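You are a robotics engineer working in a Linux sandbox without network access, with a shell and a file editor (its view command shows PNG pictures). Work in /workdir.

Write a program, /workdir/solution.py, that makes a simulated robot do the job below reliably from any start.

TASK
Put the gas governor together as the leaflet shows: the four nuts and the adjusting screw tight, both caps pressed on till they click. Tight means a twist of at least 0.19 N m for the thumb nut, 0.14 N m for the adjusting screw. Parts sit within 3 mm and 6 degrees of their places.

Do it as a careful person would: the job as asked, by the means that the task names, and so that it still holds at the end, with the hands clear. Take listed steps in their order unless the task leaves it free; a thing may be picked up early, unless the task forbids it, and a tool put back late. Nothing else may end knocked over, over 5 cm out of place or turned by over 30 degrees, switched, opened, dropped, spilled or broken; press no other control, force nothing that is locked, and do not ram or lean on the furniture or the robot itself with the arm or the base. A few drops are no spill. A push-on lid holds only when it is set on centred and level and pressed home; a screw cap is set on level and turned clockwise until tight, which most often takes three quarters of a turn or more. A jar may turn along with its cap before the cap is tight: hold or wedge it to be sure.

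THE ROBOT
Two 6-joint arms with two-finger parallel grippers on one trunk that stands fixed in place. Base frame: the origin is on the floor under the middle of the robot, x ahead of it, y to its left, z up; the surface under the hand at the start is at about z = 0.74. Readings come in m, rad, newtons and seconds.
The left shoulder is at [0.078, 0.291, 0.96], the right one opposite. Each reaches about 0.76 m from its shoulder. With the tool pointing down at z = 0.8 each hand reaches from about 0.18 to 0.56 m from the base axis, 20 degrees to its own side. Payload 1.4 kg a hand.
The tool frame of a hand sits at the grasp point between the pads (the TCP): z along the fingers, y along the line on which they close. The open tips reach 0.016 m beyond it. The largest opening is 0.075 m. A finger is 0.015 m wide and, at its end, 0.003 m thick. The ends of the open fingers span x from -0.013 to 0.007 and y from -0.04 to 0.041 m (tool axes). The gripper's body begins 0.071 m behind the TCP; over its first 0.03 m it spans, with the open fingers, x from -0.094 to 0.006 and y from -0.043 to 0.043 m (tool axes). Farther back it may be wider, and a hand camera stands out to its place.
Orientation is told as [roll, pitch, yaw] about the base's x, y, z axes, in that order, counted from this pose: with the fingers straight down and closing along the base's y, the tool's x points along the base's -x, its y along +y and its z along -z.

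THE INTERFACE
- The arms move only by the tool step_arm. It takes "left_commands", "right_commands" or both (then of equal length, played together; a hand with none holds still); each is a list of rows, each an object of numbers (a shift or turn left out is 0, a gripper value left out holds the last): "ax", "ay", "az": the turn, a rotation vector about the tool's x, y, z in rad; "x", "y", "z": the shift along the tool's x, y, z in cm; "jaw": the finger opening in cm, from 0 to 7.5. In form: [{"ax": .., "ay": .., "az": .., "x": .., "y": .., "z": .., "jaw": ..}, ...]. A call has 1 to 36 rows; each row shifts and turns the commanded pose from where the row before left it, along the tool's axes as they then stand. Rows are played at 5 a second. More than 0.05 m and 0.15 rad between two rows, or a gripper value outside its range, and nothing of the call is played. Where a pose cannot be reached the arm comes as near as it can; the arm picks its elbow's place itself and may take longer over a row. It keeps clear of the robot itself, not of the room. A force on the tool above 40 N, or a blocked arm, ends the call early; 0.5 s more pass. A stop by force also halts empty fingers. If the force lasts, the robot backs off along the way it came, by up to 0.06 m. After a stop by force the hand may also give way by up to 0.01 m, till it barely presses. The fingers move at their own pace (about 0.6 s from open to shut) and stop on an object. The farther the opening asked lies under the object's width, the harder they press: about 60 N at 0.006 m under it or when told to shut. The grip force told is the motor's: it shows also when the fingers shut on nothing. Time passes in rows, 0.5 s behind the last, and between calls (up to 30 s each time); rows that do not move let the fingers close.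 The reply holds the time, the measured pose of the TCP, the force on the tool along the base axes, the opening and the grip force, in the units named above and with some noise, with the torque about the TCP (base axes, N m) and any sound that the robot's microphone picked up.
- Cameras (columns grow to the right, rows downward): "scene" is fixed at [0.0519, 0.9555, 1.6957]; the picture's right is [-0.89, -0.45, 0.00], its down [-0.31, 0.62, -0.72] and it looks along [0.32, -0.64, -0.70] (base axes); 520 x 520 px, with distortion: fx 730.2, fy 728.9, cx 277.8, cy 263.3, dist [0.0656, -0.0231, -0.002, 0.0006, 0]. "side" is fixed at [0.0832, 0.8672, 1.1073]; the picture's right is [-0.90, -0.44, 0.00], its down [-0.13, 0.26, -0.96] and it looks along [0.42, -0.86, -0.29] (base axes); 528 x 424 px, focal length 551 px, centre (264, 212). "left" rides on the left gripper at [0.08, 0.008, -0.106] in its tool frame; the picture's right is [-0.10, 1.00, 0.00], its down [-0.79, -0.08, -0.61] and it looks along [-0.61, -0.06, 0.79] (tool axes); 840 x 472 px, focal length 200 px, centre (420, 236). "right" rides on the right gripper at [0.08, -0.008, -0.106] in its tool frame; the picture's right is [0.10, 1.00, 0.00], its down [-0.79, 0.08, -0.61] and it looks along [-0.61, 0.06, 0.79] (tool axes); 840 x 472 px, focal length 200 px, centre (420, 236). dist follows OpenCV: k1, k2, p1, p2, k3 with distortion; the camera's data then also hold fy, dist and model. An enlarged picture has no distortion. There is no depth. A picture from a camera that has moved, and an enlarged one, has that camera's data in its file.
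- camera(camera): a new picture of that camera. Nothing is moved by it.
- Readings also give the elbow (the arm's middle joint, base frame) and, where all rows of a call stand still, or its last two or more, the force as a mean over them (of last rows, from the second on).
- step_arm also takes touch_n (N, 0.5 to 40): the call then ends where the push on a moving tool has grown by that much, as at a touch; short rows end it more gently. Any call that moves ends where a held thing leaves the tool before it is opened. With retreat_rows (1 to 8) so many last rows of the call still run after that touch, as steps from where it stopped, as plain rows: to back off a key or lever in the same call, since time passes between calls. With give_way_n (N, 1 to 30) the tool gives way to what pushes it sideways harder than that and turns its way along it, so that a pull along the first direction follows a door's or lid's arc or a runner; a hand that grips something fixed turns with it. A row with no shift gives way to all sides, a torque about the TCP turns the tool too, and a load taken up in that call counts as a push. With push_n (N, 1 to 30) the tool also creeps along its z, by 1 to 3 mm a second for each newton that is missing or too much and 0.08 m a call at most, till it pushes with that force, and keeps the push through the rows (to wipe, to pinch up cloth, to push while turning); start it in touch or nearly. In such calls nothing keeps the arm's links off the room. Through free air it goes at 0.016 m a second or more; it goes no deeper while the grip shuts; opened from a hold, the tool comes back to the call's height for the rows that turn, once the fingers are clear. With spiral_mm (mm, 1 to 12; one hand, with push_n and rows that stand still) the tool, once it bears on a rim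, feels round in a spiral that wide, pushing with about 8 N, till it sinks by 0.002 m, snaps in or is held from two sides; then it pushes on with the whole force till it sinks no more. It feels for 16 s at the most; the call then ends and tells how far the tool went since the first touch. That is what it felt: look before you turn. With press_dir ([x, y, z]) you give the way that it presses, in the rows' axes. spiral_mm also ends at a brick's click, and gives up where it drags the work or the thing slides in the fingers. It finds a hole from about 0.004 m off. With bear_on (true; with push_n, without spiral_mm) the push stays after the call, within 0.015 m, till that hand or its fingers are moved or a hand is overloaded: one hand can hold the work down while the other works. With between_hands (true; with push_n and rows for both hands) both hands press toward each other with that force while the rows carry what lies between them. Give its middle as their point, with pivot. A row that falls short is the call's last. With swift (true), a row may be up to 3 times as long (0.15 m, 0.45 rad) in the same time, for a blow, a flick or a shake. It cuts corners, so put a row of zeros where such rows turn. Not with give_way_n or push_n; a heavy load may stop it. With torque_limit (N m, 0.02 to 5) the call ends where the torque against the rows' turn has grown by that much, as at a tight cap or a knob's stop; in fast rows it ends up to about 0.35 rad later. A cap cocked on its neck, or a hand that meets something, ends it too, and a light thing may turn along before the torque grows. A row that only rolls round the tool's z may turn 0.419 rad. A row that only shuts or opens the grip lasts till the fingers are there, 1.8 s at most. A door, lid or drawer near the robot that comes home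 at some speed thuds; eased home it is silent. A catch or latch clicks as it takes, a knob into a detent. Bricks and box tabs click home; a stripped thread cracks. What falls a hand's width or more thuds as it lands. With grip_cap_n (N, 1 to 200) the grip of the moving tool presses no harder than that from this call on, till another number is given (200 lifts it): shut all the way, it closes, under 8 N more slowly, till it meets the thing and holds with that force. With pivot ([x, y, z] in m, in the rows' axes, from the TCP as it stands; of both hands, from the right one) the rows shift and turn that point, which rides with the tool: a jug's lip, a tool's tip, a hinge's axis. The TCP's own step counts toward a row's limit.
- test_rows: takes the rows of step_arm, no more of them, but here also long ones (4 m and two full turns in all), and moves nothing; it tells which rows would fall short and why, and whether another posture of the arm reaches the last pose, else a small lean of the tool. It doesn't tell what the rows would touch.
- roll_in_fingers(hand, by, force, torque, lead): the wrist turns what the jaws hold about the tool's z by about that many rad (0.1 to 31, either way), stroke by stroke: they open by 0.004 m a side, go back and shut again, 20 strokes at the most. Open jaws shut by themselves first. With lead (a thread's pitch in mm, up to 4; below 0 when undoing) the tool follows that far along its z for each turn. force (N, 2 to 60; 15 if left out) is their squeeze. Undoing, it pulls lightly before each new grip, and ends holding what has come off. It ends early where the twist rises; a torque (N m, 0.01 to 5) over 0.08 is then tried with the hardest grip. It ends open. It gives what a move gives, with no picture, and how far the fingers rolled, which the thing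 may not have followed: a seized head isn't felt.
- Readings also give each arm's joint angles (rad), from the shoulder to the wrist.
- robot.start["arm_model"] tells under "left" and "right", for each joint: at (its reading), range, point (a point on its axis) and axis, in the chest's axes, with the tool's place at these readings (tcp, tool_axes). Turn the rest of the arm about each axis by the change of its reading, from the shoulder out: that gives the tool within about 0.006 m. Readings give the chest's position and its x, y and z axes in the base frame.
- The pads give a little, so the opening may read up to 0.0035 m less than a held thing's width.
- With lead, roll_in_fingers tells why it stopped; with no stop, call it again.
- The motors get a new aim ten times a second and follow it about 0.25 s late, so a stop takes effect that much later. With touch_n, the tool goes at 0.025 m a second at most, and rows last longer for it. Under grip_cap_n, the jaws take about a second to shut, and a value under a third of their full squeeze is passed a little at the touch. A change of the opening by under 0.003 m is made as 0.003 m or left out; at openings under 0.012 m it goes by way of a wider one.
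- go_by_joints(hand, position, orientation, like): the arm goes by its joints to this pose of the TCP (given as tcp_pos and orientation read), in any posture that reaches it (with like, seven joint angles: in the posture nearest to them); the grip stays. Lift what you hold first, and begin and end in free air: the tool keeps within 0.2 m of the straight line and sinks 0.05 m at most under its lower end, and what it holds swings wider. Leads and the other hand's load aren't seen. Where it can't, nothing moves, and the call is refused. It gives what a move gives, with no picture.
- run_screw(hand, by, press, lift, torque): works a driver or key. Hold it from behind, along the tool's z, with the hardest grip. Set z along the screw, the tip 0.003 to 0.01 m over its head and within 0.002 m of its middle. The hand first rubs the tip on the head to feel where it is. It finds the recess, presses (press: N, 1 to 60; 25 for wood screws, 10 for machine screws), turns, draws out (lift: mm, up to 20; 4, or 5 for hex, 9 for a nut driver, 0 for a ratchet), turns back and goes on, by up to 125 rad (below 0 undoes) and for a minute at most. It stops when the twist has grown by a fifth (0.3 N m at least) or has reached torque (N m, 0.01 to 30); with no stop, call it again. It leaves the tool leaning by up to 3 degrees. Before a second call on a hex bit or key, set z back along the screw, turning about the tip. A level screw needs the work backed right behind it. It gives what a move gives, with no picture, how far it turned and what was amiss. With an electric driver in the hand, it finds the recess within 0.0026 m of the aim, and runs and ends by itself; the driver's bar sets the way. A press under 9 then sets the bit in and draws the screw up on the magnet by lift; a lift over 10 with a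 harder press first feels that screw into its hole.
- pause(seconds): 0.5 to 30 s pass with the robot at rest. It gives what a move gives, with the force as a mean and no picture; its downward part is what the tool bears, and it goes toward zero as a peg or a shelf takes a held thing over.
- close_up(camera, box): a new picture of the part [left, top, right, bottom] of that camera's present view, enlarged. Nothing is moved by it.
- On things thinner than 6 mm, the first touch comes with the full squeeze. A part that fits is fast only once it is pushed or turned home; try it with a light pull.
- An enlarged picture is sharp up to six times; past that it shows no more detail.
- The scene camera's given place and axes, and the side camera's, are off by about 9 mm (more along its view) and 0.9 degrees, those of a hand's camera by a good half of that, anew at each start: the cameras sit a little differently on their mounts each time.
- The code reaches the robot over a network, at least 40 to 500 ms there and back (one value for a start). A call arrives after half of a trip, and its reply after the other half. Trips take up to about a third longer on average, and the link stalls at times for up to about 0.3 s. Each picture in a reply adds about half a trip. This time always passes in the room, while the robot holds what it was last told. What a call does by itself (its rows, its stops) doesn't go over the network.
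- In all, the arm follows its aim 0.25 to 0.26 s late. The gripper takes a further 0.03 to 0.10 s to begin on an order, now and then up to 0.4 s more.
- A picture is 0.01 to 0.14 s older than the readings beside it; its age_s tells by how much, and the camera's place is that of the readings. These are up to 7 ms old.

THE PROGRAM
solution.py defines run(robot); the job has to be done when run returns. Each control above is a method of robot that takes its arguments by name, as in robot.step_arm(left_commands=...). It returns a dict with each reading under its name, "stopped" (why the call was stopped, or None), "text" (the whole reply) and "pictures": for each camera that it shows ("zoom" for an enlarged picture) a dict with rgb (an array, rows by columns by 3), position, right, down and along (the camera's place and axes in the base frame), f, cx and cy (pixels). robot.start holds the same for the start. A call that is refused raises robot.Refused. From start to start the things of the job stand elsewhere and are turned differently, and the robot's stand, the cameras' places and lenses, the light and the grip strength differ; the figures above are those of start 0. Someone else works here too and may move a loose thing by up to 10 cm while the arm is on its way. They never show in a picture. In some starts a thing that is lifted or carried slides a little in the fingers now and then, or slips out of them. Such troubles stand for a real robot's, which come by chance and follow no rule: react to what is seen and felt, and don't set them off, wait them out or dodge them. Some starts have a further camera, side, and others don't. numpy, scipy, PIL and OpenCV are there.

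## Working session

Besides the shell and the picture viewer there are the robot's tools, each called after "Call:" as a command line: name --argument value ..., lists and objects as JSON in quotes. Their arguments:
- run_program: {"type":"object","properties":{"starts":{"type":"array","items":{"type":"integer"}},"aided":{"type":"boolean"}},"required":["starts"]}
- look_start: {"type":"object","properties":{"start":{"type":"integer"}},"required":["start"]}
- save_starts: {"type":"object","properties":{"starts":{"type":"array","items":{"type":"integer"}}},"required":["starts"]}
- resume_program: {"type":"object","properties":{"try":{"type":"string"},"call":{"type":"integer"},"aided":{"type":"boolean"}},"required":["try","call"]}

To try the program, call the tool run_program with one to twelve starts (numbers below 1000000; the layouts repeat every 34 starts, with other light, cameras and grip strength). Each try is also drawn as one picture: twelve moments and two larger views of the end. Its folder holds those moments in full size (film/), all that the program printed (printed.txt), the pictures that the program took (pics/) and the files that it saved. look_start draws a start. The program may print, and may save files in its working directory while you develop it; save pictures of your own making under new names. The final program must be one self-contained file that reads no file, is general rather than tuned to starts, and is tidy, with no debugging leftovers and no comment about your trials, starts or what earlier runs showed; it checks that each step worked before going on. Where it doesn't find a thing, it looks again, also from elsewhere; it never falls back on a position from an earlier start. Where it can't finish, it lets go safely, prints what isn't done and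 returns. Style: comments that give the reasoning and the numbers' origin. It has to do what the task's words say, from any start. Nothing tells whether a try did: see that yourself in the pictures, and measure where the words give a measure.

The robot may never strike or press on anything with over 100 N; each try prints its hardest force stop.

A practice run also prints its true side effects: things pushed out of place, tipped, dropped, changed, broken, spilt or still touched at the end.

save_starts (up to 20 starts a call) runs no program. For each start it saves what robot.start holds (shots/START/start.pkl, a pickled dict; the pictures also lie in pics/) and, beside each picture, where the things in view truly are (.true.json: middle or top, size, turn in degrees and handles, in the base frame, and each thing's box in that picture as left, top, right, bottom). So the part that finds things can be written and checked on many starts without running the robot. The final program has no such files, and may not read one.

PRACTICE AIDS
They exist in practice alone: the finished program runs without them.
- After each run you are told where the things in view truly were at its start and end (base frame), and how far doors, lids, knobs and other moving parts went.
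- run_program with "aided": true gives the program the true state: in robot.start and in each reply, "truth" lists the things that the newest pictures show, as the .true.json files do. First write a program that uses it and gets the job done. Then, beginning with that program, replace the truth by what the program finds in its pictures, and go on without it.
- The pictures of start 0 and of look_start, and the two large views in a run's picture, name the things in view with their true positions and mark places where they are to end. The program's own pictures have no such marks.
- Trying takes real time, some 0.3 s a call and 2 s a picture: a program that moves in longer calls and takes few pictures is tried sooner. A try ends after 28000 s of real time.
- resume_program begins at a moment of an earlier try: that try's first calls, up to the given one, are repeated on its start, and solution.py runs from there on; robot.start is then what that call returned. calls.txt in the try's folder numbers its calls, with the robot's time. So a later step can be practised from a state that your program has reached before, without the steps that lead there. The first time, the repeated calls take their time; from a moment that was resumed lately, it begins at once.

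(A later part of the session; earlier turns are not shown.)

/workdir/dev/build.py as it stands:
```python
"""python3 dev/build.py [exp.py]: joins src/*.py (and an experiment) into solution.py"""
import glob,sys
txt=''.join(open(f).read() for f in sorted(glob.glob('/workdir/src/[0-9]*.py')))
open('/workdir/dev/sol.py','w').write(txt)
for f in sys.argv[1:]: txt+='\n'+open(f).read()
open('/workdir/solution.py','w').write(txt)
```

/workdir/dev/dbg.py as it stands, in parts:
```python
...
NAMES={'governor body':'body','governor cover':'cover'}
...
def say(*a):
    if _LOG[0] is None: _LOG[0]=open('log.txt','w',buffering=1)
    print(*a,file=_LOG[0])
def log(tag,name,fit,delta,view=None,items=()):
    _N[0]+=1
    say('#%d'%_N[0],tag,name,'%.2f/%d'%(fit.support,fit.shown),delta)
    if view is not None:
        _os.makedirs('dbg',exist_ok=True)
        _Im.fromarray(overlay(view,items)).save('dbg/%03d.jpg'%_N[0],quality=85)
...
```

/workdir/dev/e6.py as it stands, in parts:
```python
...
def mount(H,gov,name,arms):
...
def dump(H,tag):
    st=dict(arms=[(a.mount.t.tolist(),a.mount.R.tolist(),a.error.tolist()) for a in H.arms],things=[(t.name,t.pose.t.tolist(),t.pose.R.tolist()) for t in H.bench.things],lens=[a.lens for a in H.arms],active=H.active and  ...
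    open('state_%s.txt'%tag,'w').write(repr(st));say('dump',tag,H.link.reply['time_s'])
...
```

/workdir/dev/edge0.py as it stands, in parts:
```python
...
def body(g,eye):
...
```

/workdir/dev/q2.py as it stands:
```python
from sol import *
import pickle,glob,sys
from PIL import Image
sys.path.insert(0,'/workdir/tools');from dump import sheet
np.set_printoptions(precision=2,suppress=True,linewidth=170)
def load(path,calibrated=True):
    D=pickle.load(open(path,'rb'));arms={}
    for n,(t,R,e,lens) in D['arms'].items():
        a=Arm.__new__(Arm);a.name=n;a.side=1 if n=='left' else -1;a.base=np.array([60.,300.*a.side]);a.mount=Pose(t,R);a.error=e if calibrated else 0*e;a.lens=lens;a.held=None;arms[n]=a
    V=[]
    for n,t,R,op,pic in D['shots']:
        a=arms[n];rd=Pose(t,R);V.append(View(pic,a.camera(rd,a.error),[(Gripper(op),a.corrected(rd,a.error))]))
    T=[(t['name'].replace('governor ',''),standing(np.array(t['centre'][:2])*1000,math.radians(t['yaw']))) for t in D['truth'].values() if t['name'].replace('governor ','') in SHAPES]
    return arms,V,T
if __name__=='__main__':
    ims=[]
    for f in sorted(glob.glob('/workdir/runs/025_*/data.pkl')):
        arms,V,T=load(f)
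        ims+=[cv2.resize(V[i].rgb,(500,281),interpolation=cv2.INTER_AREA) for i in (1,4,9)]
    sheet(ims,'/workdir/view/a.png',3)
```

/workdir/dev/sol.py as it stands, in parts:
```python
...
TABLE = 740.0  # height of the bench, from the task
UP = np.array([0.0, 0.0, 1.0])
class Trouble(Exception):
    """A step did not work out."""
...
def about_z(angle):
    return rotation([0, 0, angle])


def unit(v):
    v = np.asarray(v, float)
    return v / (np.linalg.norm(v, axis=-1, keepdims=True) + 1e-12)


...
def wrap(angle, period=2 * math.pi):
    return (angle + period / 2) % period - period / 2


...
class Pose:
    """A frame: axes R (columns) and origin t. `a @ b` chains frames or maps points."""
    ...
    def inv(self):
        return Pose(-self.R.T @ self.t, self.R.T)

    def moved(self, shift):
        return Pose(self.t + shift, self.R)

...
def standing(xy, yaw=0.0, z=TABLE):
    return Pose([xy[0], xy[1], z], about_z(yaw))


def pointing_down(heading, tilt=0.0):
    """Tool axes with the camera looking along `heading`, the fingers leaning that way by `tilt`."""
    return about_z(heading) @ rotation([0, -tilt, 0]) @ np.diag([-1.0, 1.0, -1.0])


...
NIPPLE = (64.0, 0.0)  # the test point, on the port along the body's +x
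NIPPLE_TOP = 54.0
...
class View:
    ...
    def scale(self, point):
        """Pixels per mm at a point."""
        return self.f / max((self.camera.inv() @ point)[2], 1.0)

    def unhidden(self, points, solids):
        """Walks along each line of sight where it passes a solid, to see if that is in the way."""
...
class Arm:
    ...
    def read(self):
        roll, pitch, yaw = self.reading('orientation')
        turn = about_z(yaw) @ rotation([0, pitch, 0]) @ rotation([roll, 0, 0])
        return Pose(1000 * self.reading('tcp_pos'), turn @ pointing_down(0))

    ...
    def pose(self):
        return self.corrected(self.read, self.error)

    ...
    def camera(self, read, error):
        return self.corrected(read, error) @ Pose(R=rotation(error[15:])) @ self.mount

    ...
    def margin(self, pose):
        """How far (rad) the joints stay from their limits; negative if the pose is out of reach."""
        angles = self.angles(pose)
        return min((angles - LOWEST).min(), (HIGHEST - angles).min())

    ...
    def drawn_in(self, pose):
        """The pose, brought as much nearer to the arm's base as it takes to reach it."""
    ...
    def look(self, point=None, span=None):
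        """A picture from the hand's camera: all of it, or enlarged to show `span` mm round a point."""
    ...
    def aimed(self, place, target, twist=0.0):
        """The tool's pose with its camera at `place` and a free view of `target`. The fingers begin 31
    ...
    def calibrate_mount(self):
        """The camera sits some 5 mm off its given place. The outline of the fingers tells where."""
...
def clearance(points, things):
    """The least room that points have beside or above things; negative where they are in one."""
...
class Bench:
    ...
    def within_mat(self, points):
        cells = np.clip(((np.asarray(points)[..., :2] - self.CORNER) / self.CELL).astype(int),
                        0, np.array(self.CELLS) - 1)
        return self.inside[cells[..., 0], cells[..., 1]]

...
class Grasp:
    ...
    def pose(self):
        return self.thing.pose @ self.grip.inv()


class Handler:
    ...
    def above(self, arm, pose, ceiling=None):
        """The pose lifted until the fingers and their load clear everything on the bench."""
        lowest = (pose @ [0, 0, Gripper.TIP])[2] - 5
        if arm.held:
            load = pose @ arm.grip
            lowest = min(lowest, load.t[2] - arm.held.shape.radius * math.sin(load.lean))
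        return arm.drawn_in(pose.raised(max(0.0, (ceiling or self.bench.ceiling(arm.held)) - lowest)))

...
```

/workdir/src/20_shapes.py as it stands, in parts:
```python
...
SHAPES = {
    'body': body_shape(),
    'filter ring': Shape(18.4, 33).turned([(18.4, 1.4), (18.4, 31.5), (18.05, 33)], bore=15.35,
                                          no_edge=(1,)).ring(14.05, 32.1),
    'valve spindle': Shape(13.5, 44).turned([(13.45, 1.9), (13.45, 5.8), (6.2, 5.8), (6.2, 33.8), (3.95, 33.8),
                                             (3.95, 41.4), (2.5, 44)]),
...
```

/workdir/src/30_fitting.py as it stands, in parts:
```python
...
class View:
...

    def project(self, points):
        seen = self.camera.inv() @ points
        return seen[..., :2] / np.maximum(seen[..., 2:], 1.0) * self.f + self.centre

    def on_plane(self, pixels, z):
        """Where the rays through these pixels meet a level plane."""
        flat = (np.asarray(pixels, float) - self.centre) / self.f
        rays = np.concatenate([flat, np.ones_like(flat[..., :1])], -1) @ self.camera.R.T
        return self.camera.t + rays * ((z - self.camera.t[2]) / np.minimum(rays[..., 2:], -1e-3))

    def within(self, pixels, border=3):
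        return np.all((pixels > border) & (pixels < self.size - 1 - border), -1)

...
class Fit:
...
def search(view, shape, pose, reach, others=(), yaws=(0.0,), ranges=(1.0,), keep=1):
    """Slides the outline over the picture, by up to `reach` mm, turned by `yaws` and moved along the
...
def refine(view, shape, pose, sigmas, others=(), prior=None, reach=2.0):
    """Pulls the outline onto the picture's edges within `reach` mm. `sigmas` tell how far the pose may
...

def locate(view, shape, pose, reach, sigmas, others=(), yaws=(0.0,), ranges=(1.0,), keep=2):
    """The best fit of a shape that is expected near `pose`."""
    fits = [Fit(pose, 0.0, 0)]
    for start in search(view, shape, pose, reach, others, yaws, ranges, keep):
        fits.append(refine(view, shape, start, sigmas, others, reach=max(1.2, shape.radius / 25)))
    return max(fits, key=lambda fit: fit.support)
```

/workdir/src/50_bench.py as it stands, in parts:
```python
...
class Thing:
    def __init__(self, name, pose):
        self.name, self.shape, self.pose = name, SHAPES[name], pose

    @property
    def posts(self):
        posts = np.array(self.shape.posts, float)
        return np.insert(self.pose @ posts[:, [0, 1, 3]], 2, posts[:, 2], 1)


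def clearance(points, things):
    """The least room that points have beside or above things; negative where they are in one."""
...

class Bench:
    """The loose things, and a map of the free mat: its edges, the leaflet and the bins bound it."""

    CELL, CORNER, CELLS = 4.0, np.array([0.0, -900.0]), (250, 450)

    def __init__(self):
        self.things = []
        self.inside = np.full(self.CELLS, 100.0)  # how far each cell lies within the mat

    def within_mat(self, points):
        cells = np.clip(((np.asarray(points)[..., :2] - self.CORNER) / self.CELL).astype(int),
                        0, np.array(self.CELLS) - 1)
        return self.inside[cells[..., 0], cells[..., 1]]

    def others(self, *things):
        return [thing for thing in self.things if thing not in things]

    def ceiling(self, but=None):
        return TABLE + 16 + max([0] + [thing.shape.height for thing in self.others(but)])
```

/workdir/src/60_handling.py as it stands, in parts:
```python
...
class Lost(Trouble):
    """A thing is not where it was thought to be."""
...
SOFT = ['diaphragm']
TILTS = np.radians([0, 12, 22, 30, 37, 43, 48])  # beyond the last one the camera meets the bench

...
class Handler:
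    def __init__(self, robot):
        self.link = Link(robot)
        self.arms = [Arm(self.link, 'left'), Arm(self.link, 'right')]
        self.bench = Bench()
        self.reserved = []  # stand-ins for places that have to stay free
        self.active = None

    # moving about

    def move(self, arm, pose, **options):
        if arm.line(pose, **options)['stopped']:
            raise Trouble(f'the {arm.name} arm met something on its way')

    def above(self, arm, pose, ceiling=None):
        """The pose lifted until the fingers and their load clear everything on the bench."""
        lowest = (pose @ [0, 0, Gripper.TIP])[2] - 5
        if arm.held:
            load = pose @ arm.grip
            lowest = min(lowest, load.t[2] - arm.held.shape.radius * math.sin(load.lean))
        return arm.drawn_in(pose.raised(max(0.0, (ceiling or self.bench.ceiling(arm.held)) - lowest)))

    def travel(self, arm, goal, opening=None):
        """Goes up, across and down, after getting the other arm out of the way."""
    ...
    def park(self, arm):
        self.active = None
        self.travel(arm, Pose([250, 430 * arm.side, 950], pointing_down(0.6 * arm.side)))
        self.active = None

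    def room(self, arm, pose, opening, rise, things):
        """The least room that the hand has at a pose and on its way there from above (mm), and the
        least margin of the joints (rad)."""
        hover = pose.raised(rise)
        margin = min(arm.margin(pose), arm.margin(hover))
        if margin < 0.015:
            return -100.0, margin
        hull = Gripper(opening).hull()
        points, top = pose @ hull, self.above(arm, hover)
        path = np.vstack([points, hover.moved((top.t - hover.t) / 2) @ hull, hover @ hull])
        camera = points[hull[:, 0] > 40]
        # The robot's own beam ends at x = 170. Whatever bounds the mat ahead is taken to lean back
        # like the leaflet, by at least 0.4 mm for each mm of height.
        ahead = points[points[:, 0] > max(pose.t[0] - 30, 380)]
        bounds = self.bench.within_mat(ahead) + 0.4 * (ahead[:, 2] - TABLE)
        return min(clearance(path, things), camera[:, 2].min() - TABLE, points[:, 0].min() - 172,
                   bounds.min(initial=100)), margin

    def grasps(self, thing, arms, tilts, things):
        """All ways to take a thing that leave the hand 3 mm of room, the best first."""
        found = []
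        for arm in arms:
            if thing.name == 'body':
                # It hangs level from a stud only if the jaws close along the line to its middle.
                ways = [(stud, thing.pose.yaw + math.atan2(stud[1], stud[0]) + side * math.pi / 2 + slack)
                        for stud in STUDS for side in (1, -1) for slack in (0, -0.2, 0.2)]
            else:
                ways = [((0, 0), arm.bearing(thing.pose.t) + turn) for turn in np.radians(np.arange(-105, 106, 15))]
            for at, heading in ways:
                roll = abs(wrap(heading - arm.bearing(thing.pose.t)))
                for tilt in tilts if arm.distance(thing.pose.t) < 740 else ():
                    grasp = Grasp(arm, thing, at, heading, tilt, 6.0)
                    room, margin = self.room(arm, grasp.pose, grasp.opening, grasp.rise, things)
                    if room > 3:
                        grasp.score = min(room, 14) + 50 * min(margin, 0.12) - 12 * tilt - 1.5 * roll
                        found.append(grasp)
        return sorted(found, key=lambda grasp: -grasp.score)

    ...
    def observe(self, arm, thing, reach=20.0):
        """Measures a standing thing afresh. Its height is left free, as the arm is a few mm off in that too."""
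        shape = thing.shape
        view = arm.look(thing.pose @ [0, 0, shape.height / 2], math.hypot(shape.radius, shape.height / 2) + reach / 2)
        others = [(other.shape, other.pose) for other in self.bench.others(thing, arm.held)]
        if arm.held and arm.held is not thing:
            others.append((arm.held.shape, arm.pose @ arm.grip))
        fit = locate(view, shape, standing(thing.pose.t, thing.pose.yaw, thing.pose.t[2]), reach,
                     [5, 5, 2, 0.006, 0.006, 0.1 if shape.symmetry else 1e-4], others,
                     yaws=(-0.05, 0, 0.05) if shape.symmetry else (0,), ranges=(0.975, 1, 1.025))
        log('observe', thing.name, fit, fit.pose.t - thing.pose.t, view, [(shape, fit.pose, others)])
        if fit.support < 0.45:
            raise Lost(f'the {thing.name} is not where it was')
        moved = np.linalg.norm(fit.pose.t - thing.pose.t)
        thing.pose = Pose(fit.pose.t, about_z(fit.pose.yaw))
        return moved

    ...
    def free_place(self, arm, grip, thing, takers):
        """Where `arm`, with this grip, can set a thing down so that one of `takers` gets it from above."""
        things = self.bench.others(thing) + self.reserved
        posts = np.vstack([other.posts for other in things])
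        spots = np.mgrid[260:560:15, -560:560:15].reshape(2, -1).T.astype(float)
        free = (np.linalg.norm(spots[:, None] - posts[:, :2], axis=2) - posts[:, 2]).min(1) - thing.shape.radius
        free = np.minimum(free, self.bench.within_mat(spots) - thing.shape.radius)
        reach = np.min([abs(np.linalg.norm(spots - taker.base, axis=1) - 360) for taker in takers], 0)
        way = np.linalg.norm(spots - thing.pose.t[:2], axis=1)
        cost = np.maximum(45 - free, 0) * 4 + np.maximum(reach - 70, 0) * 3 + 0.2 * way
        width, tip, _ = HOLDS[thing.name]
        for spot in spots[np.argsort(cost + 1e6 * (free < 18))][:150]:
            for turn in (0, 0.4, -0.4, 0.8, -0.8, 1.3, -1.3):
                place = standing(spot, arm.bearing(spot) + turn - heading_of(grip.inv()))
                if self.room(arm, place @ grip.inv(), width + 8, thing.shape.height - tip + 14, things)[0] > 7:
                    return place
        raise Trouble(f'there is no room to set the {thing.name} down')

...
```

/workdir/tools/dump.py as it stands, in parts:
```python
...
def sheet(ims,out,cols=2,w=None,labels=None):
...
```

View /workdir/view/a.png

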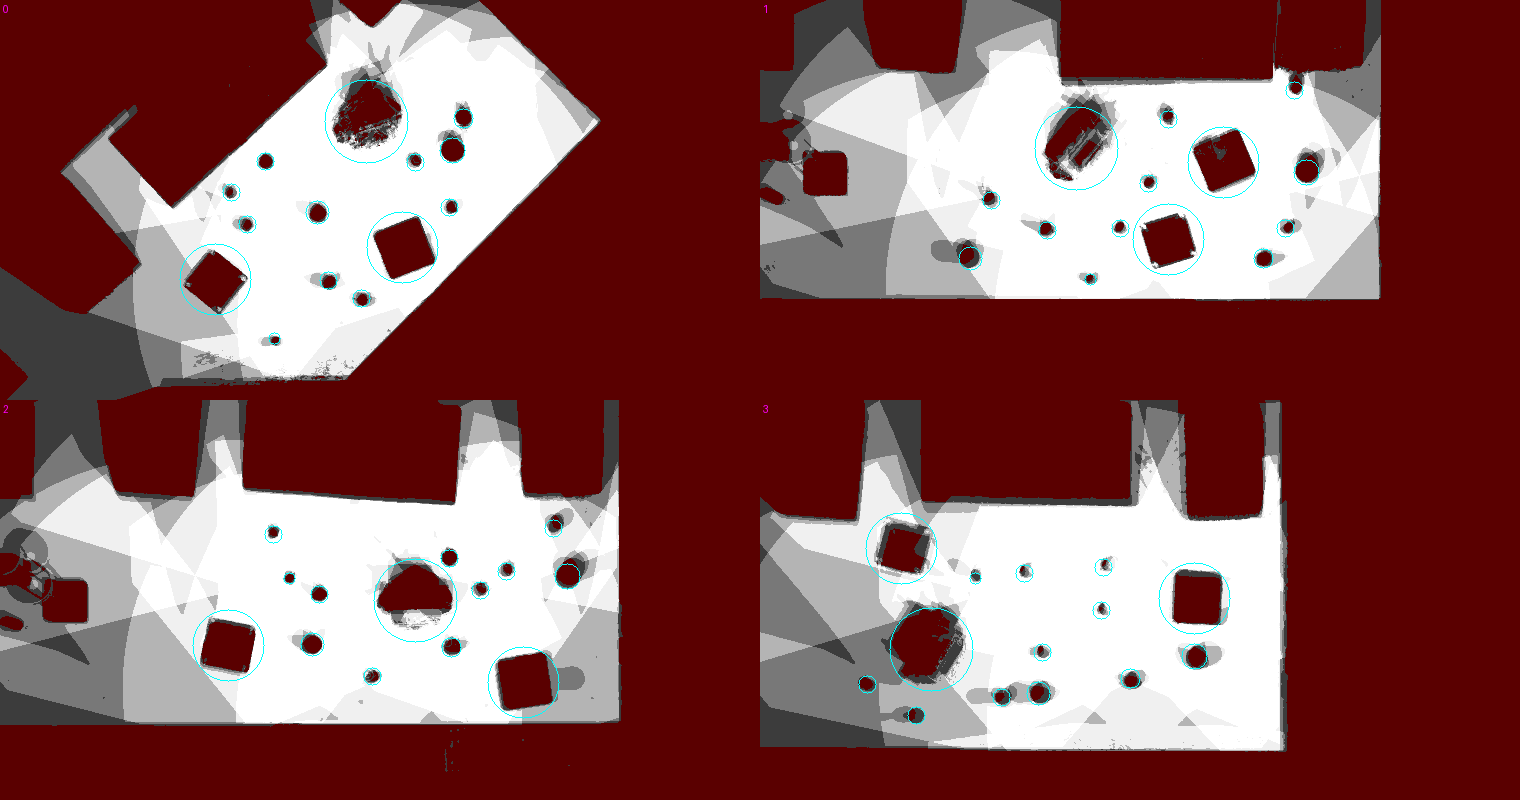

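```bash
cd /workdir && python3 - <<'E'
s=open('src/30_fitting.py').read()
old=s[s.index("def locate("):]
new='''def locate(view, shape, pose, reach, sigmas, others=(), yaws=(0.0,), ranges=(1.0,), keep=2, level=False):
    """The best fit of a shape that is expected near `pose`, and at about that height if `level`."""
    fits = [Fit(pose, 0.0, 0)]
    for start in search(view, shape, pose, reach, others, yaws, ranges, keep):
        sight = start.t - view.camera.t
        prior = start.moved(sight * (pose.t[2] - start.t[2]) / sight[2]) if level else start
        fits.append(refine(view, shape, start, sigmas, others, prior, max(1.2, shape.radius / 25)))
    return max(fits, key=lambda fit: fit.support)
'''
s=s.replace(old,new)
s=s.replace('''    def project(self, points):''','''    @property
    def tones(self):
        """Per pixel, as logarithms that exposure leaves alone: green excess, red over blue, and brightness."""
        r, g, b = np.log(cv2.GaussianBlur(self.rgb.astype(np.float32), (0, 0), 0.7) + 6).transpose(2, 0, 1)
        return np.dstack([g - (r + b) / 2, (r - b) / 2, (r + g + b) / 3])

    def project(self, points):''')
s=s.replace('''    def on_plane(self, pixels, z):
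        """Where the rays through these pixels meet a level plane."""
        flat = (np.asarray(pixels, float) - self.centre) / self.f
        rays = np.concatenate([flat, np.ones_like(flat[..., :1])], -1) @ self.camera.R.T
        return self.camera.t + rays * ((z - self.camera.t[2]) / np.minimum(rays[..., 2:], -1e-3))

''','''    def covered(self, *clouds):
        """The pixels that the convex hulls of these sets of points cover."""
        mask = np.zeros(self.rgb.shape[:2], np.uint8)
        for points in clouds:
            cv2.fillConvexPoly(mask, cv2.convexHull(np.round(self.project(points)).astype(np.int32)), 1)
        return mask > 0

''')
open('src/30_fitting.py','w').write(s)
s=open('src/20_shapes.py').read()
s+='''
    def blocks(self):
        """The convex pieces that hide the view from the hand's camera: each finger, and all behind them."""
        points = self.hull()
        fingers = points[points[:, 2] > -60]
        slide = [(x, y, z) for x, z in ((8, -52), (-100, -48), (-100, -150), (8, -130)) for y in (-62, 62)]
        return fingers[fingers[:, 1] > 0], fingers[fingers[:, 1] < 0], np.array(slide, float)
'''
open('src/20_shapes.py','w').write(s)
s=open('src/50_bench.py').read()
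s=s[:s.index("class Bench:")]+'''def mat_tone(tones):
    """The mat's tone in a picture: it is the only green thing, with a green excess of 0.13 to 0.25."""
    green = (tones[..., 0] > 0.07) & (tones[..., 0] < 0.45) & (abs(tones[..., 1] + 0.03) < 0.25)
    return np.median(tones[green], 0) if green.any() else np.array([0.18, 0.0, 4.7])


def is_mat(tones, mat):
    """Grey things lack all of the mat's green excess, so the line is drawn half way. Shadows keep it."""
    off = tones - mat
    return (np.hypot(off[..., 0], 0.6 * off[..., 1]) < 0.45 * mat[0]) & (off[..., 2] > -1.0) & (off[..., 2] < 0.5)


class Plan:
    """The bench from above. Seen from several sides, only a thing's own footprint never shows mat."""

    CELL = 2.0
    POINTS = np.moveaxis(np.mgrid[41:900:CELL, -759:760:CELL, TABLE:TABLE + 1], 0, -1)[:, :, 0]

    def __init__(self, views):
        seen, bare = np.zeros((2, *self.POINTS.shape[:2]))
        for view in views:
            pixels = view.project(self.POINTS).astype(np.float32)
            hand = view.covered(*[pose @ block for gripper, pose in view.blockers for block in gripper.blocks()])
            hand = cv2.dilate(hand.astype(np.uint8), np.ones((7, 7), np.uint8))
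            offset = self.POINTS - view.camera.t
            shown = (view.within(pixels, 1) & (offset @ view.camera.R[:, 2] > 50)
                     & (np.linalg.norm(offset, axis=2) < -2.1 * offset[..., 2])  # up to 62 degrees off plumb
                     & (cv2.remap(hand, pixels, None, cv2.INTER_NEAREST) == 0))
            tones = cv2.remap(view.tones, pixels, None, cv2.INTER_LINEAR)
            seen += shown
            bare += shown & is_mat(tones, mat_tone(tones[shown]))
        labels, _ = ndimage.label(bare > 0.3 * seen)
        mat = labels == np.bincount(labels.ravel(), labels.ravel() > 0).argmax()
        self.covered = self.opened(~mat, 3)

    @classmethod
    def depth(cls, mask):
        """How far each cell lies inside the mask."""
        return cls.CELL * cv2.distanceTransform(mask.astype(np.uint8), cv2.DIST_L2, cv2.DIST_MASK_PRECISE)

    @classmethod
    def opened(cls, mask, radius):
        """What a disc can sweep inside the mask."""
        return mask & (cls.depth(cls.depth(mask) <= radius) <= radius + cls.CELL)

    @classmethod
    def cells(cls, points):
        index = np.round((np.asarray(points)[..., :2] - cls.POINTS[0, 0, :2]) / cls.CELL).astype(int)
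        return tuple(np.moveaxis(np.clip(index, 0, np.array(cls.POINTS.shape[:2]) - 1), -1, 0))

    @classmethod
    def under(cls, things, margin):
        mask = np.zeros(cls.POINTS.shape[:2], np.uint8)
        for x, y, radius, _ in (post for thing in things for post in thing.posts):
            cv2.circle(mask, tuple(int(i) for i in cls.cells([x, y]))[::-1], round((radius + margin) / cls.CELL), 1, -1)
        return mask > 0

    def islands(self, known, radius, least):
        """Middles of the covered patches, other than `known` things, that are too narrow for a disc of
        this radius, measure `least` mm2 or more, and have mat round most of their rim."""
        left = self.opened(self.covered & ~self.under(known, 7), 3)
        labels, _ = ndimage.label(self.opened(left & ~self.opened(left, radius), 3))
        found = []
        for label, box in enumerate(ndimage.find_objects(labels), 1):
            box = tuple(slice(max(0, side.start - 4), side.stop + 4) for side in box)
            patch = labels[box] == label
            rim = ndimage.binary_dilation(patch, iterations=3) & ~ndimage.binary_dilation(patch)
            if patch.sum() * self.CELL ** 2 >= least and self.covered[box][rim].mean() < 0.35:
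                found.append(self.POINTS[box][patch].mean(0))
        return found


class Bench:
    """The things of the job, and the room round them. A thing that has to be looked for has no pose."""

    def __init__(self):
        self.things = [Thing(name) for name in SHAPES for _ in range(4 if name == 'thumb nut' else 1)]
        self.on_mat = self.unblocked = np.full(Plan.POINTS.shape[:2], 100.0)

    def chart(self, plan, bases):
        """Notes how far each cell is from the mat's bounds, and from what stands on it: leaflet, bins, strays."""
        known = plan.under(self.others(), 7)
        labels, _ = ndimage.label(plan.covered & ~plan.opened(plan.covered & ~known, 25))
        mat = ~plan.covered | known | np.isin(labels, np.setdiff1d(labels[known], 0))

        def hull(cells):
            corners = cv2.convexHull(np.array(cells, np.int32)[:, ::-1].copy())
            return cv2.fillConvexPoly(np.zeros(mat.shape, np.uint8), corners, 1) > 0
        # Between the bench's edge and the robot there is only air.
        air = hull(np.vstack([np.argwhere(mat), np.transpose(plan.cells(bases))])) & ~hull(np.argwhere(mat))
        blocked = plan.opened(~(mat | air), 6)
        self.on_mat, self.unblocked = plan.depth(mat), plan.depth(~blocked) - plan.depth(blocked)

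    def room(self, points):
        """The least room to the furniture. The bins are 120 mm high; the leaflet is higher but leans back."""
        return (self.unblocked[Plan.cells(points)] + 0.45 * np.maximum(points[:, 2] - TABLE - 130, 0)).min()

    def others(self, *things):
        return [thing for thing in self.things if thing.pose and thing not in things]

    def missing(self):
        return [thing for thing in self.things if not thing.pose]

    def ceiling(self, but=None):
        return TABLE + 16 + max([0] + [thing.shape.height for thing in self.things if thing is not but])
'''
s=s.replace("def __init__(self, name, pose):\n        self.name, self.shape, self.pose = name, SHAPES[name], pose","def __init__(self, name, pose=None):\n        self.name, self.shape, self.pose = name, SHAPES[name], pose")
open('src/50_bench.py','w').write(s)
E
python3 dev/build.py; cat > dev/q3.py <<'E'
from q2 import *
import time
ims=[]
for f in sorted(glob.glob('/workdir/runs/025_*/data.pkl')):
    arms,V,T=load(f);t0=time.time();P=Plan(V);t1=time.time();B=Bench()
    big=P.islands([],90,4000);B.things=[Thing(n,p) for n,p in T if SHAPES[n].radius>40];small=P.islands(B.things,30,50);t2=time.time()
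    B.things=[Thing(n,p) for n,p in T];B.chart(P,np.array([[60,300],[60,-300.]]))
    print(f,len(big),len(small),'%.2f %.2f %.2f'%(t1-t0,t2-t1,time.time()-t2),'left over',len(P.islands(B.things,30,50)))
    print('  miss',np.array([min(np.linalg.norm(s[:2]-p.t[:2]) for s in (big if SHAPES[n].radius>40 else small)) for n,p in T]).round())
    im=np.dstack([P.covered*120,(B.unblocked>0)*100,np.clip(B.on_mat*3,0,255)]).astype(np.uint8)
    for s in big+small: cv2.circle(im,tuple(int(i) for i in P.cells(s))[::-1],3,(255,255,0),-1)
    ims.append(im[::-1,::-1].copy())
    arms,V,T=load(f,False);body=[p for n,p in T if n=='body'][0]
    print('  uncal',[(len(c:=Plan([v]).islands([],100,4000)),int(min([np.linalg.norm(s[:2]-body.t[:2]) for s in c]+[999]))) for v in V])
sheet(ims,'/workdir/view/a.png',2)
E
cd dev && python3 q3.py
```

```text
/workdir/runs/025_start12/data.pkl 4 13 0.36 0.03 0.04 left over 2
  miss [16.  1.  0.  4.  2.  1.  3.  2.  3.  4.  5.  4.  7.  5.]
  uncal [(4, 60), (4, 147), (3, 207), (4, 78), (3, 123), (1, 72), (1, 241), (1, 187), (3, 182), (3, 53), (2, 70), (0, 999)]
/workdir/runs/025_start14/data.pkl 5 14 0.40 0.03 0.04 left over 5
  miss [22. 10.  6.  1.  5.  2.  5. 15.  4.  6.  8.  2.  9.  4.]
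  uncal [(4, 13), (6, 43), (2, 43), (2, 254), (4, 18), (3, 488), (3, 273), (2, 236), (2, 201), (3, 44), (2, 28), (1, 290)]
/workdir/runs/025_start19/data.pkl 6 14 0.45 0.03 0.04 left over 4
  miss [15.  3.  4.  1.  2.  5.  3.  5.  1. 11.  4.  2.  9.  3.]
  uncal [(3, 378), (6, 96), (2, 139), (3, 16), (2, 30), (2, 735), (3, 77), (4, 14), (2, 11), (2, 367), (1, 29), (0, 999)]
/workdir/runs/025_start8/data.pkl 4 15 0.39 0.02 0.03 left over 5
  miss [ 19.   2.  10.   4.   2. 107.   6.   5.   3.   3.   0.   5.   5.   5.]
  uncal [(2, 104), (4, 27), (4, 67), (1, 554), (2, 231), (1, 215), (1, 533), (2, 198), (2, 299), (2, 43), (1, 534), (0, 999)]
```

View /workdir/view/a.png

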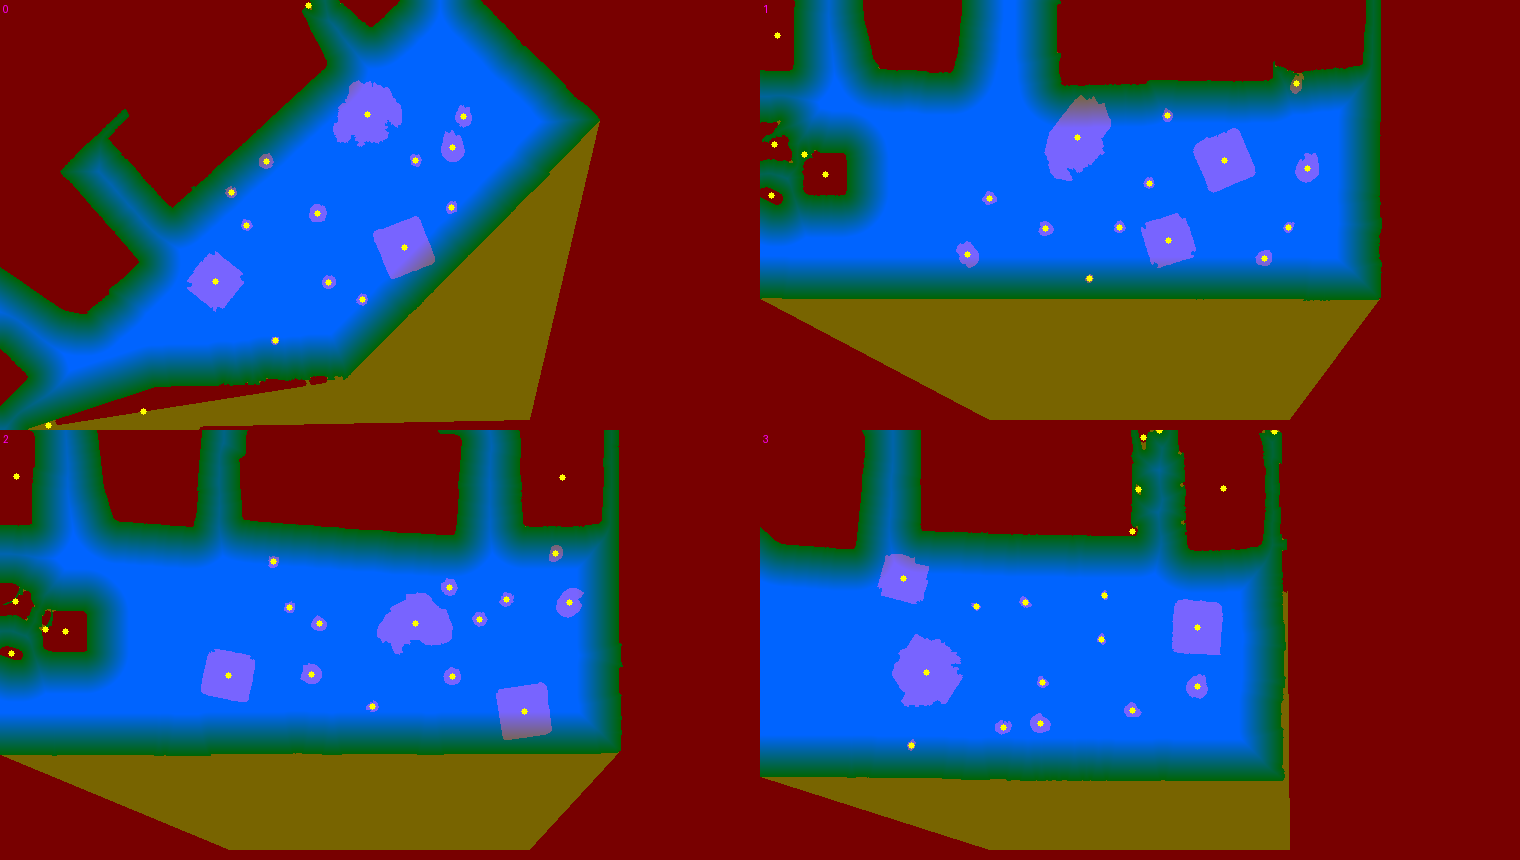

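```bash
cd /workdir/dev && cat > q4.py <<'E'
from q2 import *
ims=[]
for f in sorted(glob.glob('/workdir/runs/025_*/data.pkl')):
    arms,V,T=load(f);print(f)
    for name in ('spring button',):
      p=[p for n,p in T if n==name][0];k=0
      for v in V:
        c=p@[0,0,13];px=v.project(c)
        if not v.within(px,12) or not v.unhidden(c[None],v.blockers)[0] or np.linalg.norm(c-v.camera.t)>650: continue
        t=v.tones;u,w=px.round().astype(int);r=int(40*v.scale(c));loc=t[max(0,w-r):w+r,max(0,u-r):u+r].reshape(-1,3)
        q=t[w-3:w+4,u-3:u+4].reshape(-1,3);q=q[np.argsort(q[:,2])[:25]]
        print('  ',np.median(q,0),'local',np.median(loc,0),'all',mat_tone(t))
        if k<4: ims.append(cv2.resize(v.rgb[max(0,w-30):w+30,max(0,u-30):u+30],(150,150)));k+=1
sheet(ims,'/workdir/view/a.png',8)
E
python3 q4.py
```

```text
/workdir/runs/025_start12/data.pkl
   [0.04 0.08 4.08] local [0.18 0.06 4.33] all [0.2  0.06 4.32]
   [0.05 0.08 4.07] local [0.18 0.07 4.18] all [0.19 0.07 4.32]
   [0.04 0.08 3.75] local [0.2  0.06 4.2 ] all [0.19 0.07 4.28]
   [0.03 0.08 4.11] local [0.19 0.06 4.29] all [0.19 0.07 4.29]
   [0.03 0.08 3.92] local [0.2  0.06 4.26] all [0.19 0.07 4.26]
   [0.09 0.09 3.02] local [0.21 0.07 4.45] all [0.19 0.07 4.56]
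   [0.04 0.09 3.89] local [0.2  0.07 4.47] all [0.18 0.07 4.63]
/workdir/runs/025_start14/data.pkl
   [0.03 0.01 4.5 ] local [ 0.17 -0.01  4.94] all [ 0.15 -0.    4.99]
   [ 0.02 -0.01  4.52] local [0.15 0.   4.8 ] all [ 0.15 -0.    4.98]
   [0.01 0.   4.59] local [ 0.16 -0.    4.88] all [0.16 0.   4.87]
   [0.01 0.01 4.76] local [ 0.16 -0.    4.9 ] all [ 0.16 -0.    4.94]
   [ 0.03 -0.01  4.42] local [ 0.18 -0.01  4.87] all [ 0.16 -0.01  4.98]
   [ 0.03 -0.01  4.34] local [ 0.16 -0.    4.57] all [ 0.14 -0.01  4.94]
   [ 0.02 -0.01  3.88] local [ 0.18 -0.01  4.84] all [ 0.16 -0.01  4.87]
   [ 0.02 -0.01  4.53] local [ 0.18 -0.01  4.82] all [ 0.15 -0.01  4.91]
/workdir/runs/025_start19/data.pkl
   [0.03 0.09 4.49] local [0.12 0.08 4.9 ] all [0.12 0.07 4.96]
   [-0.01  0.09  4.4 ] local [0.12 0.08 4.86] all [0.12 0.07 4.88]
   [-0.02  0.09  4.23] local [0.12 0.08 4.95] all [0.12 0.07 5.02]
   [-0.02  0.09  4.47] local [0.12 0.08 4.89] all [0.12 0.07 4.91]
   [-0.02  0.09  4.5 ] local [0.13 0.08 4.91] all [0.12 0.07 4.96]
   [-0.01  0.08  4.2 ] local [0.13 0.06 4.83] all [0.14 0.06 4.87]
   [-0.01  0.08  4.51] local [0.12 0.06 4.97] all [0.12 0.06 4.97]
/workdir/runs/025_start8/data.pkl
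   [-0.    0.03  4.22] local [0.16 0.02 4.58] all [0.16 0.02 4.64]
   [0.01 0.03 4.37] local [0.15 0.02 4.61] all [0.16 0.02 4.61]
```

```bash
cd /workdir && python3 - <<'E'
s=open('src/50_bench.py').read()
s=s.replace('''            shown = (view.within(pixels, 1) & (offset @ view.camera.R[:, 2] > 50)
                     & (np.linalg.norm(offset, axis=2) < -2.1 * offset[..., 2])  # up to 62 degrees off plumb
''','''            steep = -offset[..., 2] / np.linalg.norm(offset, axis=2)
            shown = (view.within(pixels, 1) & (offset @ view.camera.R[:, 2] > 50) & (steep > 0.45)
''')
s=s.replace('''            seen += shown
            bare += shown & is_mat(tones, mat_tone(tones[shown]))
        labels, _ = ndimage.label(bare > 0.3 * seen)''','''            weight = shown * steep ** 5  # an error in the camera's angle tells most in a flat view
            seen += weight
            bare += weight * is_mat(tones, mat_tone(tones[shown]))
        labels, _ = ndimage.label(bare > 0.4 * seen)''')
open('src/50_bench.py','w').write(s)
E
python3 dev/build.py; cd dev; python3 q3.py | grep -v uncal
```

```text
/workdir/runs/025_start12/data.pkl 4 14 0.44 0.03 0.04 left over 4
  miss [25.  3.  2.  5.  1.  1.  3.  2.  3.  2.  7.  7.  9.  4.]
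/workdir/runs/025_start14/data.pkl 6 12 0.40 0.03 0.04 left over 1
  miss [22. 10.  2.  1.  6.  5.  8. 17.  6.  5. 11.  3.  9.  3.]
/workdir/runs/025_start19/data.pkl 6 12 0.43 0.03 0.04 left over 2
  miss [12.  4.  5.  3.  5.  8.  1.  4.  2.  9.  4.  2.  6.  6.]
/workdir/runs/025_start8/data.pkl 5 15 0.43 0.03 0.04 left over 4
  miss [13.  4.  2.  6.  4.  6.  7.  7. 10.  4.  5.  2.  4.  8.]
```

```bash
cd /workdir && python3 - <<'E'
s=open('src/60_handling.py').read()
old=s[s.index("        camera = points[hull[:, 0] > 40]"):s.index("    def grasps(self")]
new='''        camera = points[hull[:, 0] > 40]
        return min(clearance(path, things), camera[:, 2].min() - TABLE, points[:, 0].min() - BEAM,
                   self.bench.room(points)), margin

'''
s=s.replace(old,new)
s=s.replace("TILTS = np","BEAM = 172.0  # the beam that carries the arms ends just short of this x\nTILTS = np")
s=s.replace("self.bench.within_mat(spots)","self.bench.on_mat[Plan.cells(spots)]")
s=s.replace("yaws=(-0.05, 0, 0.05) if shape.symmetry else (0,), ranges=(0.975, 1, 1.025))","yaws=(-0.05, 0, 0.05) if shape.symmetry else (0,), ranges=(0.975, 1, 1.025), level=True)")
open('src/60_handling.py','w').write(s)
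E
cat > src/70_survey.py <<'E'


# ---------------------------------------------------------------- finding the things

# Survey poses: the TCP's distance from the arm's base, its height, the tool's tilt, and bearings
# (outward is positive). The near ring sees the bench's front edge, the far one stays above the leaflet.
SCAN = [(280, 965, 0.0, (0.5, -0.15, -0.8)), (445, 1030, 0.35, (-0.75, -0.2, 0.35))]
# Calibration views of the body: the camera's distance from the arm's base, bearing, height and twist.
# They differ in every joint, so that the joints' errors can be told apart.
SIGHTS = [(210, 0, 1040, 0), (290, 0.35, 1000, 0.8), (290, -0.3, 990, -0.8), (230, -0.7, 1000, 0.8),
          (300, -0.7, 1010, -0.8), (280, -0.4, 980, 0)]
FREE = [40, 40, 40, 0.1, 0.1, 0.1]  # sigmas of a fit that leaves the whole pose open
COLOURS = {'body': 'grey', 'filter ring': 'grey', 'valve spindle': 'yellow', 'diaphragm': 'grey', 'spring': 'yellow',
           'spring button': 'grey', 'cover': 'grey', 'thumb nut': 'yellow', 'adjusting screw': 'yellow',
           'dust cap': 'blue', 'test point cap': 'red'}


def nipple_first(view, body, pose):
    """The body's outline is the same from both ends, but for the brass nipple (or its red cap)."""
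    around = [[NIPPLE[0] + 2 * math.cos(a), 2 * math.sin(a), z] for a in range(6) for z in (47, 50, 53)]
    ends = pose, pose @ Pose(R=about_z(math.pi))
    tones = view.tones
    warmth = []
    for end in ends:
        pixels = view.project(end @ around)
        open_to_view = view.unhidden(end @ [[*NIPPLE, NIPPLE_TOP + 8]], [(body.shape, end)] + view.blockers)
        u, v = pixels[view.within(pixels)].astype(int).T
        warmth.append(tones[v, u, 1].mean() - mat_tone(tones)[1] if len(u) and open_to_view[0] else 0.1)
    say('warmth', np.array(warmth))
    return ends[np.argmax(warmth)], abs(warmth[0] - warmth[1])


class Surveyor(Handler):
    def scan(self, swerve=0.0):
        """Takes each arm through the survey poses, and yields it with its view."""
        for arm in sorted(self.arms, key=lambda arm: arm is not self.active):
            for distance, height, tilt, bearings in SCAN:
                for bearing in arm.side * (np.array(bearings) + swerve):
                    place = arm.base + distance * np.array([math.cos(bearing), math.sin(bearing)])
                    self.travel(arm, Pose([*place, height], pointing_down(bearing, tilt)), 75)
                    yield arm, arm.look()

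    def spot_body(self, body, swerve):
        """The first arm that sees the body, and where. Before calibration that may be 50 mm off."""
        for arm, view in self.scan(swerve):
            for spot in Plan([view]).islands([], 100, 4000):
                if np.linalg.norm(spot[:2] - view.camera.t[:2]) < 1.1 * (view.camera.t[2] - TABLE):
                    close = arm.look(spot + 20 * UP, 135)
                    fit = locate(close, body.shape, standing(spot), 50, FREE, yaws=np.radians(np.arange(0, 180, 5)),
                                 ranges=np.arange(0.84, 1.17, 0.04), keep=4)
                    fit = refine(close, body.shape, fit.pose, FREE, reach=3)
                    log('spot', 'body', fit, spot, close, [(body.shape, fit.pose)])
                    if fit.support > 0.55:
                        return arm, close.camera.inv() @ fit.pose
        raise Lost('the body is nowhere to be seen')

    def calibrate_arm(self, arm, body, sightings):
        """Looks at the body from all round. The first arm comes with a sighting and settles where the
        body stands; the second one is fitted to that."""
        fixed, votes = not sightings, 0.0
        for distance, bearing, height, twist in SIGHTS:
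            place = arm.base + distance * np.array([math.cos(bearing), arm.side * math.sin(bearing)])
            middle = body.pose @ [0, 0, 30]
            pose = arm.drawn_in(arm.aimed(np.array([*place, height]), middle, twist))
            if arm.margin(pose) < 0:
                continue
            self.travel(arm, pose, 75)
            doubt = 1.0 if len(sightings) < 2 else 0.4
            view = arm.look(middle, 75 + 55 * doubt)
            fit = locate(view, body.shape, body.pose, 70 * doubt, FREE, keep=3,
                         yaws=np.arange(-0.2, 0.21, 0.05 / doubt) * doubt, ranges=1 + np.arange(-5, 6) * 0.03 * doubt)
            fit = refine(view, body.shape, fit.pose, FREE, reach=3)
            log('calibrate', arm.name, fit, fit.pose.t - body.pose.t)
            if fit.support > 0.5:
                before = arm.error
                sighting = arm.read, view.camera.inv() @ fit.pose
                pose, misfit = arm.calibrate(sightings + [sighting], body.pose, fixed)
                if misfit.max() > 6:  # in units of the joints' play
                    arm.error = before
                    say('misfit', misfit)
                    continue
                body.pose = pose
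                sightings.append(sighting)
                end, sureness = nipple_first(view, body, fit.pose)
                votes += sureness if end is fit.pose else -sureness
        if len(sightings) < 4:
            raise Lost('the body has moved')
        return votes

    def calibrate(self, body):
        """The readings are some degrees off; the body, being large and angular, shows by how much."""
        for arm in self.arms:
            self.park(arm)
            arm.calibrate_mount()
        for swerve in (0, 0.25, -0.2):
            try:
                first, seen = self.spot_body(body, swerve)
                rough = first.camera(first.read, first.error) @ seen
                sightings = [(first.read, seen)]
                body.pose = first.calibrate(sightings, standing(rough.t, rough.yaw), False)[0]
                votes = self.calibrate_arm(first, body, sightings)
                votes += self.calibrate_arm(self.other(first), body, [])
            except Lost:
                continue
            say('votes', votes)
            body.pose = body.pose @ Pose(R=about_z(0 if votes > 0 else math.pi))
            return
        raise Trouble('the body was not found')

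    def face(self, spot, radius):
        """An arm whose camera has a near, steep and free view of a spot."""
        arm = self.active
        if arm:
            camera = arm.camera(arm.read, arm.error)
            around = spot + [[x, y, z] for x in (-radius, radius) for y in (-radius, radius) for z in (0, radius)]
            seen = camera.inv() @ around
            if (np.linalg.norm(spot[:2] - camera.t[:2]) < 190 and camera.t[2] < TABLE + 280
                    and np.all(abs(seen[:, :2]) < seen[:, 2:] * [1.3, 1.1]) and np.all(seen[:, 1] < -0.13 * seen[:, 2])):
                return arm
        arm = min(self.arms, key=lambda arm: arm.distance(spot))
        place = spot + 95 * unit([*(arm.base - spot[:2]), 0]) + 255 * UP
        place[0] = max(place[0], BEAM + 60)
        pose = arm.drawn_in(arm.aimed(place, spot))
        self.travel(arm, arm.drawn_in(arm.aimed(pose @ arm.mount.t, spot)), 75)
        return arm

    def examine(self, spot, things, radius):
        """Tells which of these things, if any, stands at a spot, and notes its pose."""
        arm = self.face(spot, radius)
        view = arm.look(spot + 0.4 * radius * UP, 1.4 * radius + 15)
        others = [(other.shape, other.pose) for other in self.bench.others()]
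        SHOTS.append(dict(spot=spot,radius=radius,rgb=view.rgb,f=view.f,c=view.centre+.5,cam=(view.camera.t,view.camera.R),tool=(arm.pose.t,arm.pose.R),opening=arm.opening))
        found = []
        for thing in {thing.name: thing for thing in things}.values():
            shape = thing.shape
            fit = locate(view, shape, standing(spot), 0.4 * radius + 10, [8, 8, 2.5, 0.008, 0.008, 0.1 if shape.symmetry else 1e-4], others,
                         yaws=np.arange(0, min(shape.symmetry, math.pi) + 1e-3, 0.08), ranges=(0.96, 0.98, 1, 1.02, 1.04), level=True)
            found.append((fit.support, thing, fit))
        support, thing, fit = max(found, key=lambda item: item[0])
        log('examine', thing.name, fit, np.r_[fit.pose.t, sorted([item[0] for item in found])[-2:]], view, [(thing.shape, fit.pose)])
        if support > 0.5:
            pose = nipple_first(view, thing, fit.pose)[0] if thing.name == 'body' else fit.pose
            thing.pose = standing(pose.t, pose.yaw)

    def survey(self, swerve=0.0):
        """Maps the bench, forgets things that have left their places, and looks for all that are missing."""
        plan = Plan([view for _, view in self.scan(swerve)])
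        for thing in self.bench.others():
            near = np.linalg.norm(plan.POINTS - thing.pose.t, axis=2) < 0.6 * thing.shape.radius
            if plan.covered[near].mean() < 0.3:
                thing.pose = None
        for large, disc, least, radius in ((True, 90, 4000, 75), (False, 30, 50, 25)):
            spots = [spot for spot in plan.islands(self.bench.others(), disc, least)
                     if spot[0] > BEAM and min(arm.distance(spot) for arm in self.arms) < 730]
            # Across the bench from the hand that is out; the next workplace begins at y = 570.
            for spot in sorted(spots, key=lambda spot: (abs(spot[1]) > 570, -spot[1] * self.active.side)):
                wanted = [thing for thing in self.bench.missing() if (thing.shape.radius > 40) == large]
                if wanted:
                    self.examine(spot, wanted, radius)
        self.bench.chart(plan, np.array([arm.base for arm in self.arms]))
E
python3 - <<'E'
s=open('/workdir/src/60_handling.py').read()
s=s.replace('''    # moving about

''','''    # moving about

    def other(self, arm):
        return self.arms[arm is self.arms[0]]

''')
open('/workdir/src/60_handling.py','w').write(s)
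E
cat >> dev/dbg.py <<'E'
SHOTS=[]
def all_truth(robot):
    seen={}
    for t in robot.start.get('truth',[]): seen[(t['name'],tuple(t['centre']))]=t
    return seen
E
cat > dev/e9.py <<'E'
def run(robot):
    t0=_time.time();H=Surveyor(robot);body=H.bench.things[0]
    try:
        H.calibrate(body);say('calibrated',H.link.reply['time_s']);H.survey();say('surveyed',H.link.reply['time_s'])
    finally:
        T=[(NAMES.get(t['name'],t['name']),np.array(t['centre'][:2])*1000,t['yaw']) for t in robot.start['truth']]
        _pk.dump(dict(shots=SHOTS,truth=T,things=[(t.name,t.pose and (t.pose.t,t.pose.R)) for t in H.bench.things],maps=(H.bench.on_mat.astype('f2'),H.bench.unblocked.astype('f2')),
            arms={a.name:(a.mount.t,a.mount.R,a.error,a.lens) for a in H.arms}),open('data.pkl','wb'))
    out=[]
    for t in H.bench.things:
        c=[(np.linalg.norm(p-t.pose.t[:2]),y) for n,p,y in T if n==t.name and t.pose]
        out.append('%.0f'%min(c)[0]+('/%.0f'%math.degrees(wrap(t.pose.yaw-math.radians(min(c)[1]),t.shape.symmetry)) if t.shape.symmetry else '') if c else '?' if t.pose else 'MISSING '+t.name)
    say('RESULT',' '.join(out),'t',H.link.reply['time_s'],'real',round(_time.time()-t0))
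E
python3 dev/build.py dev/dbg.py dev/e9.py
```

```text
(no output)
```

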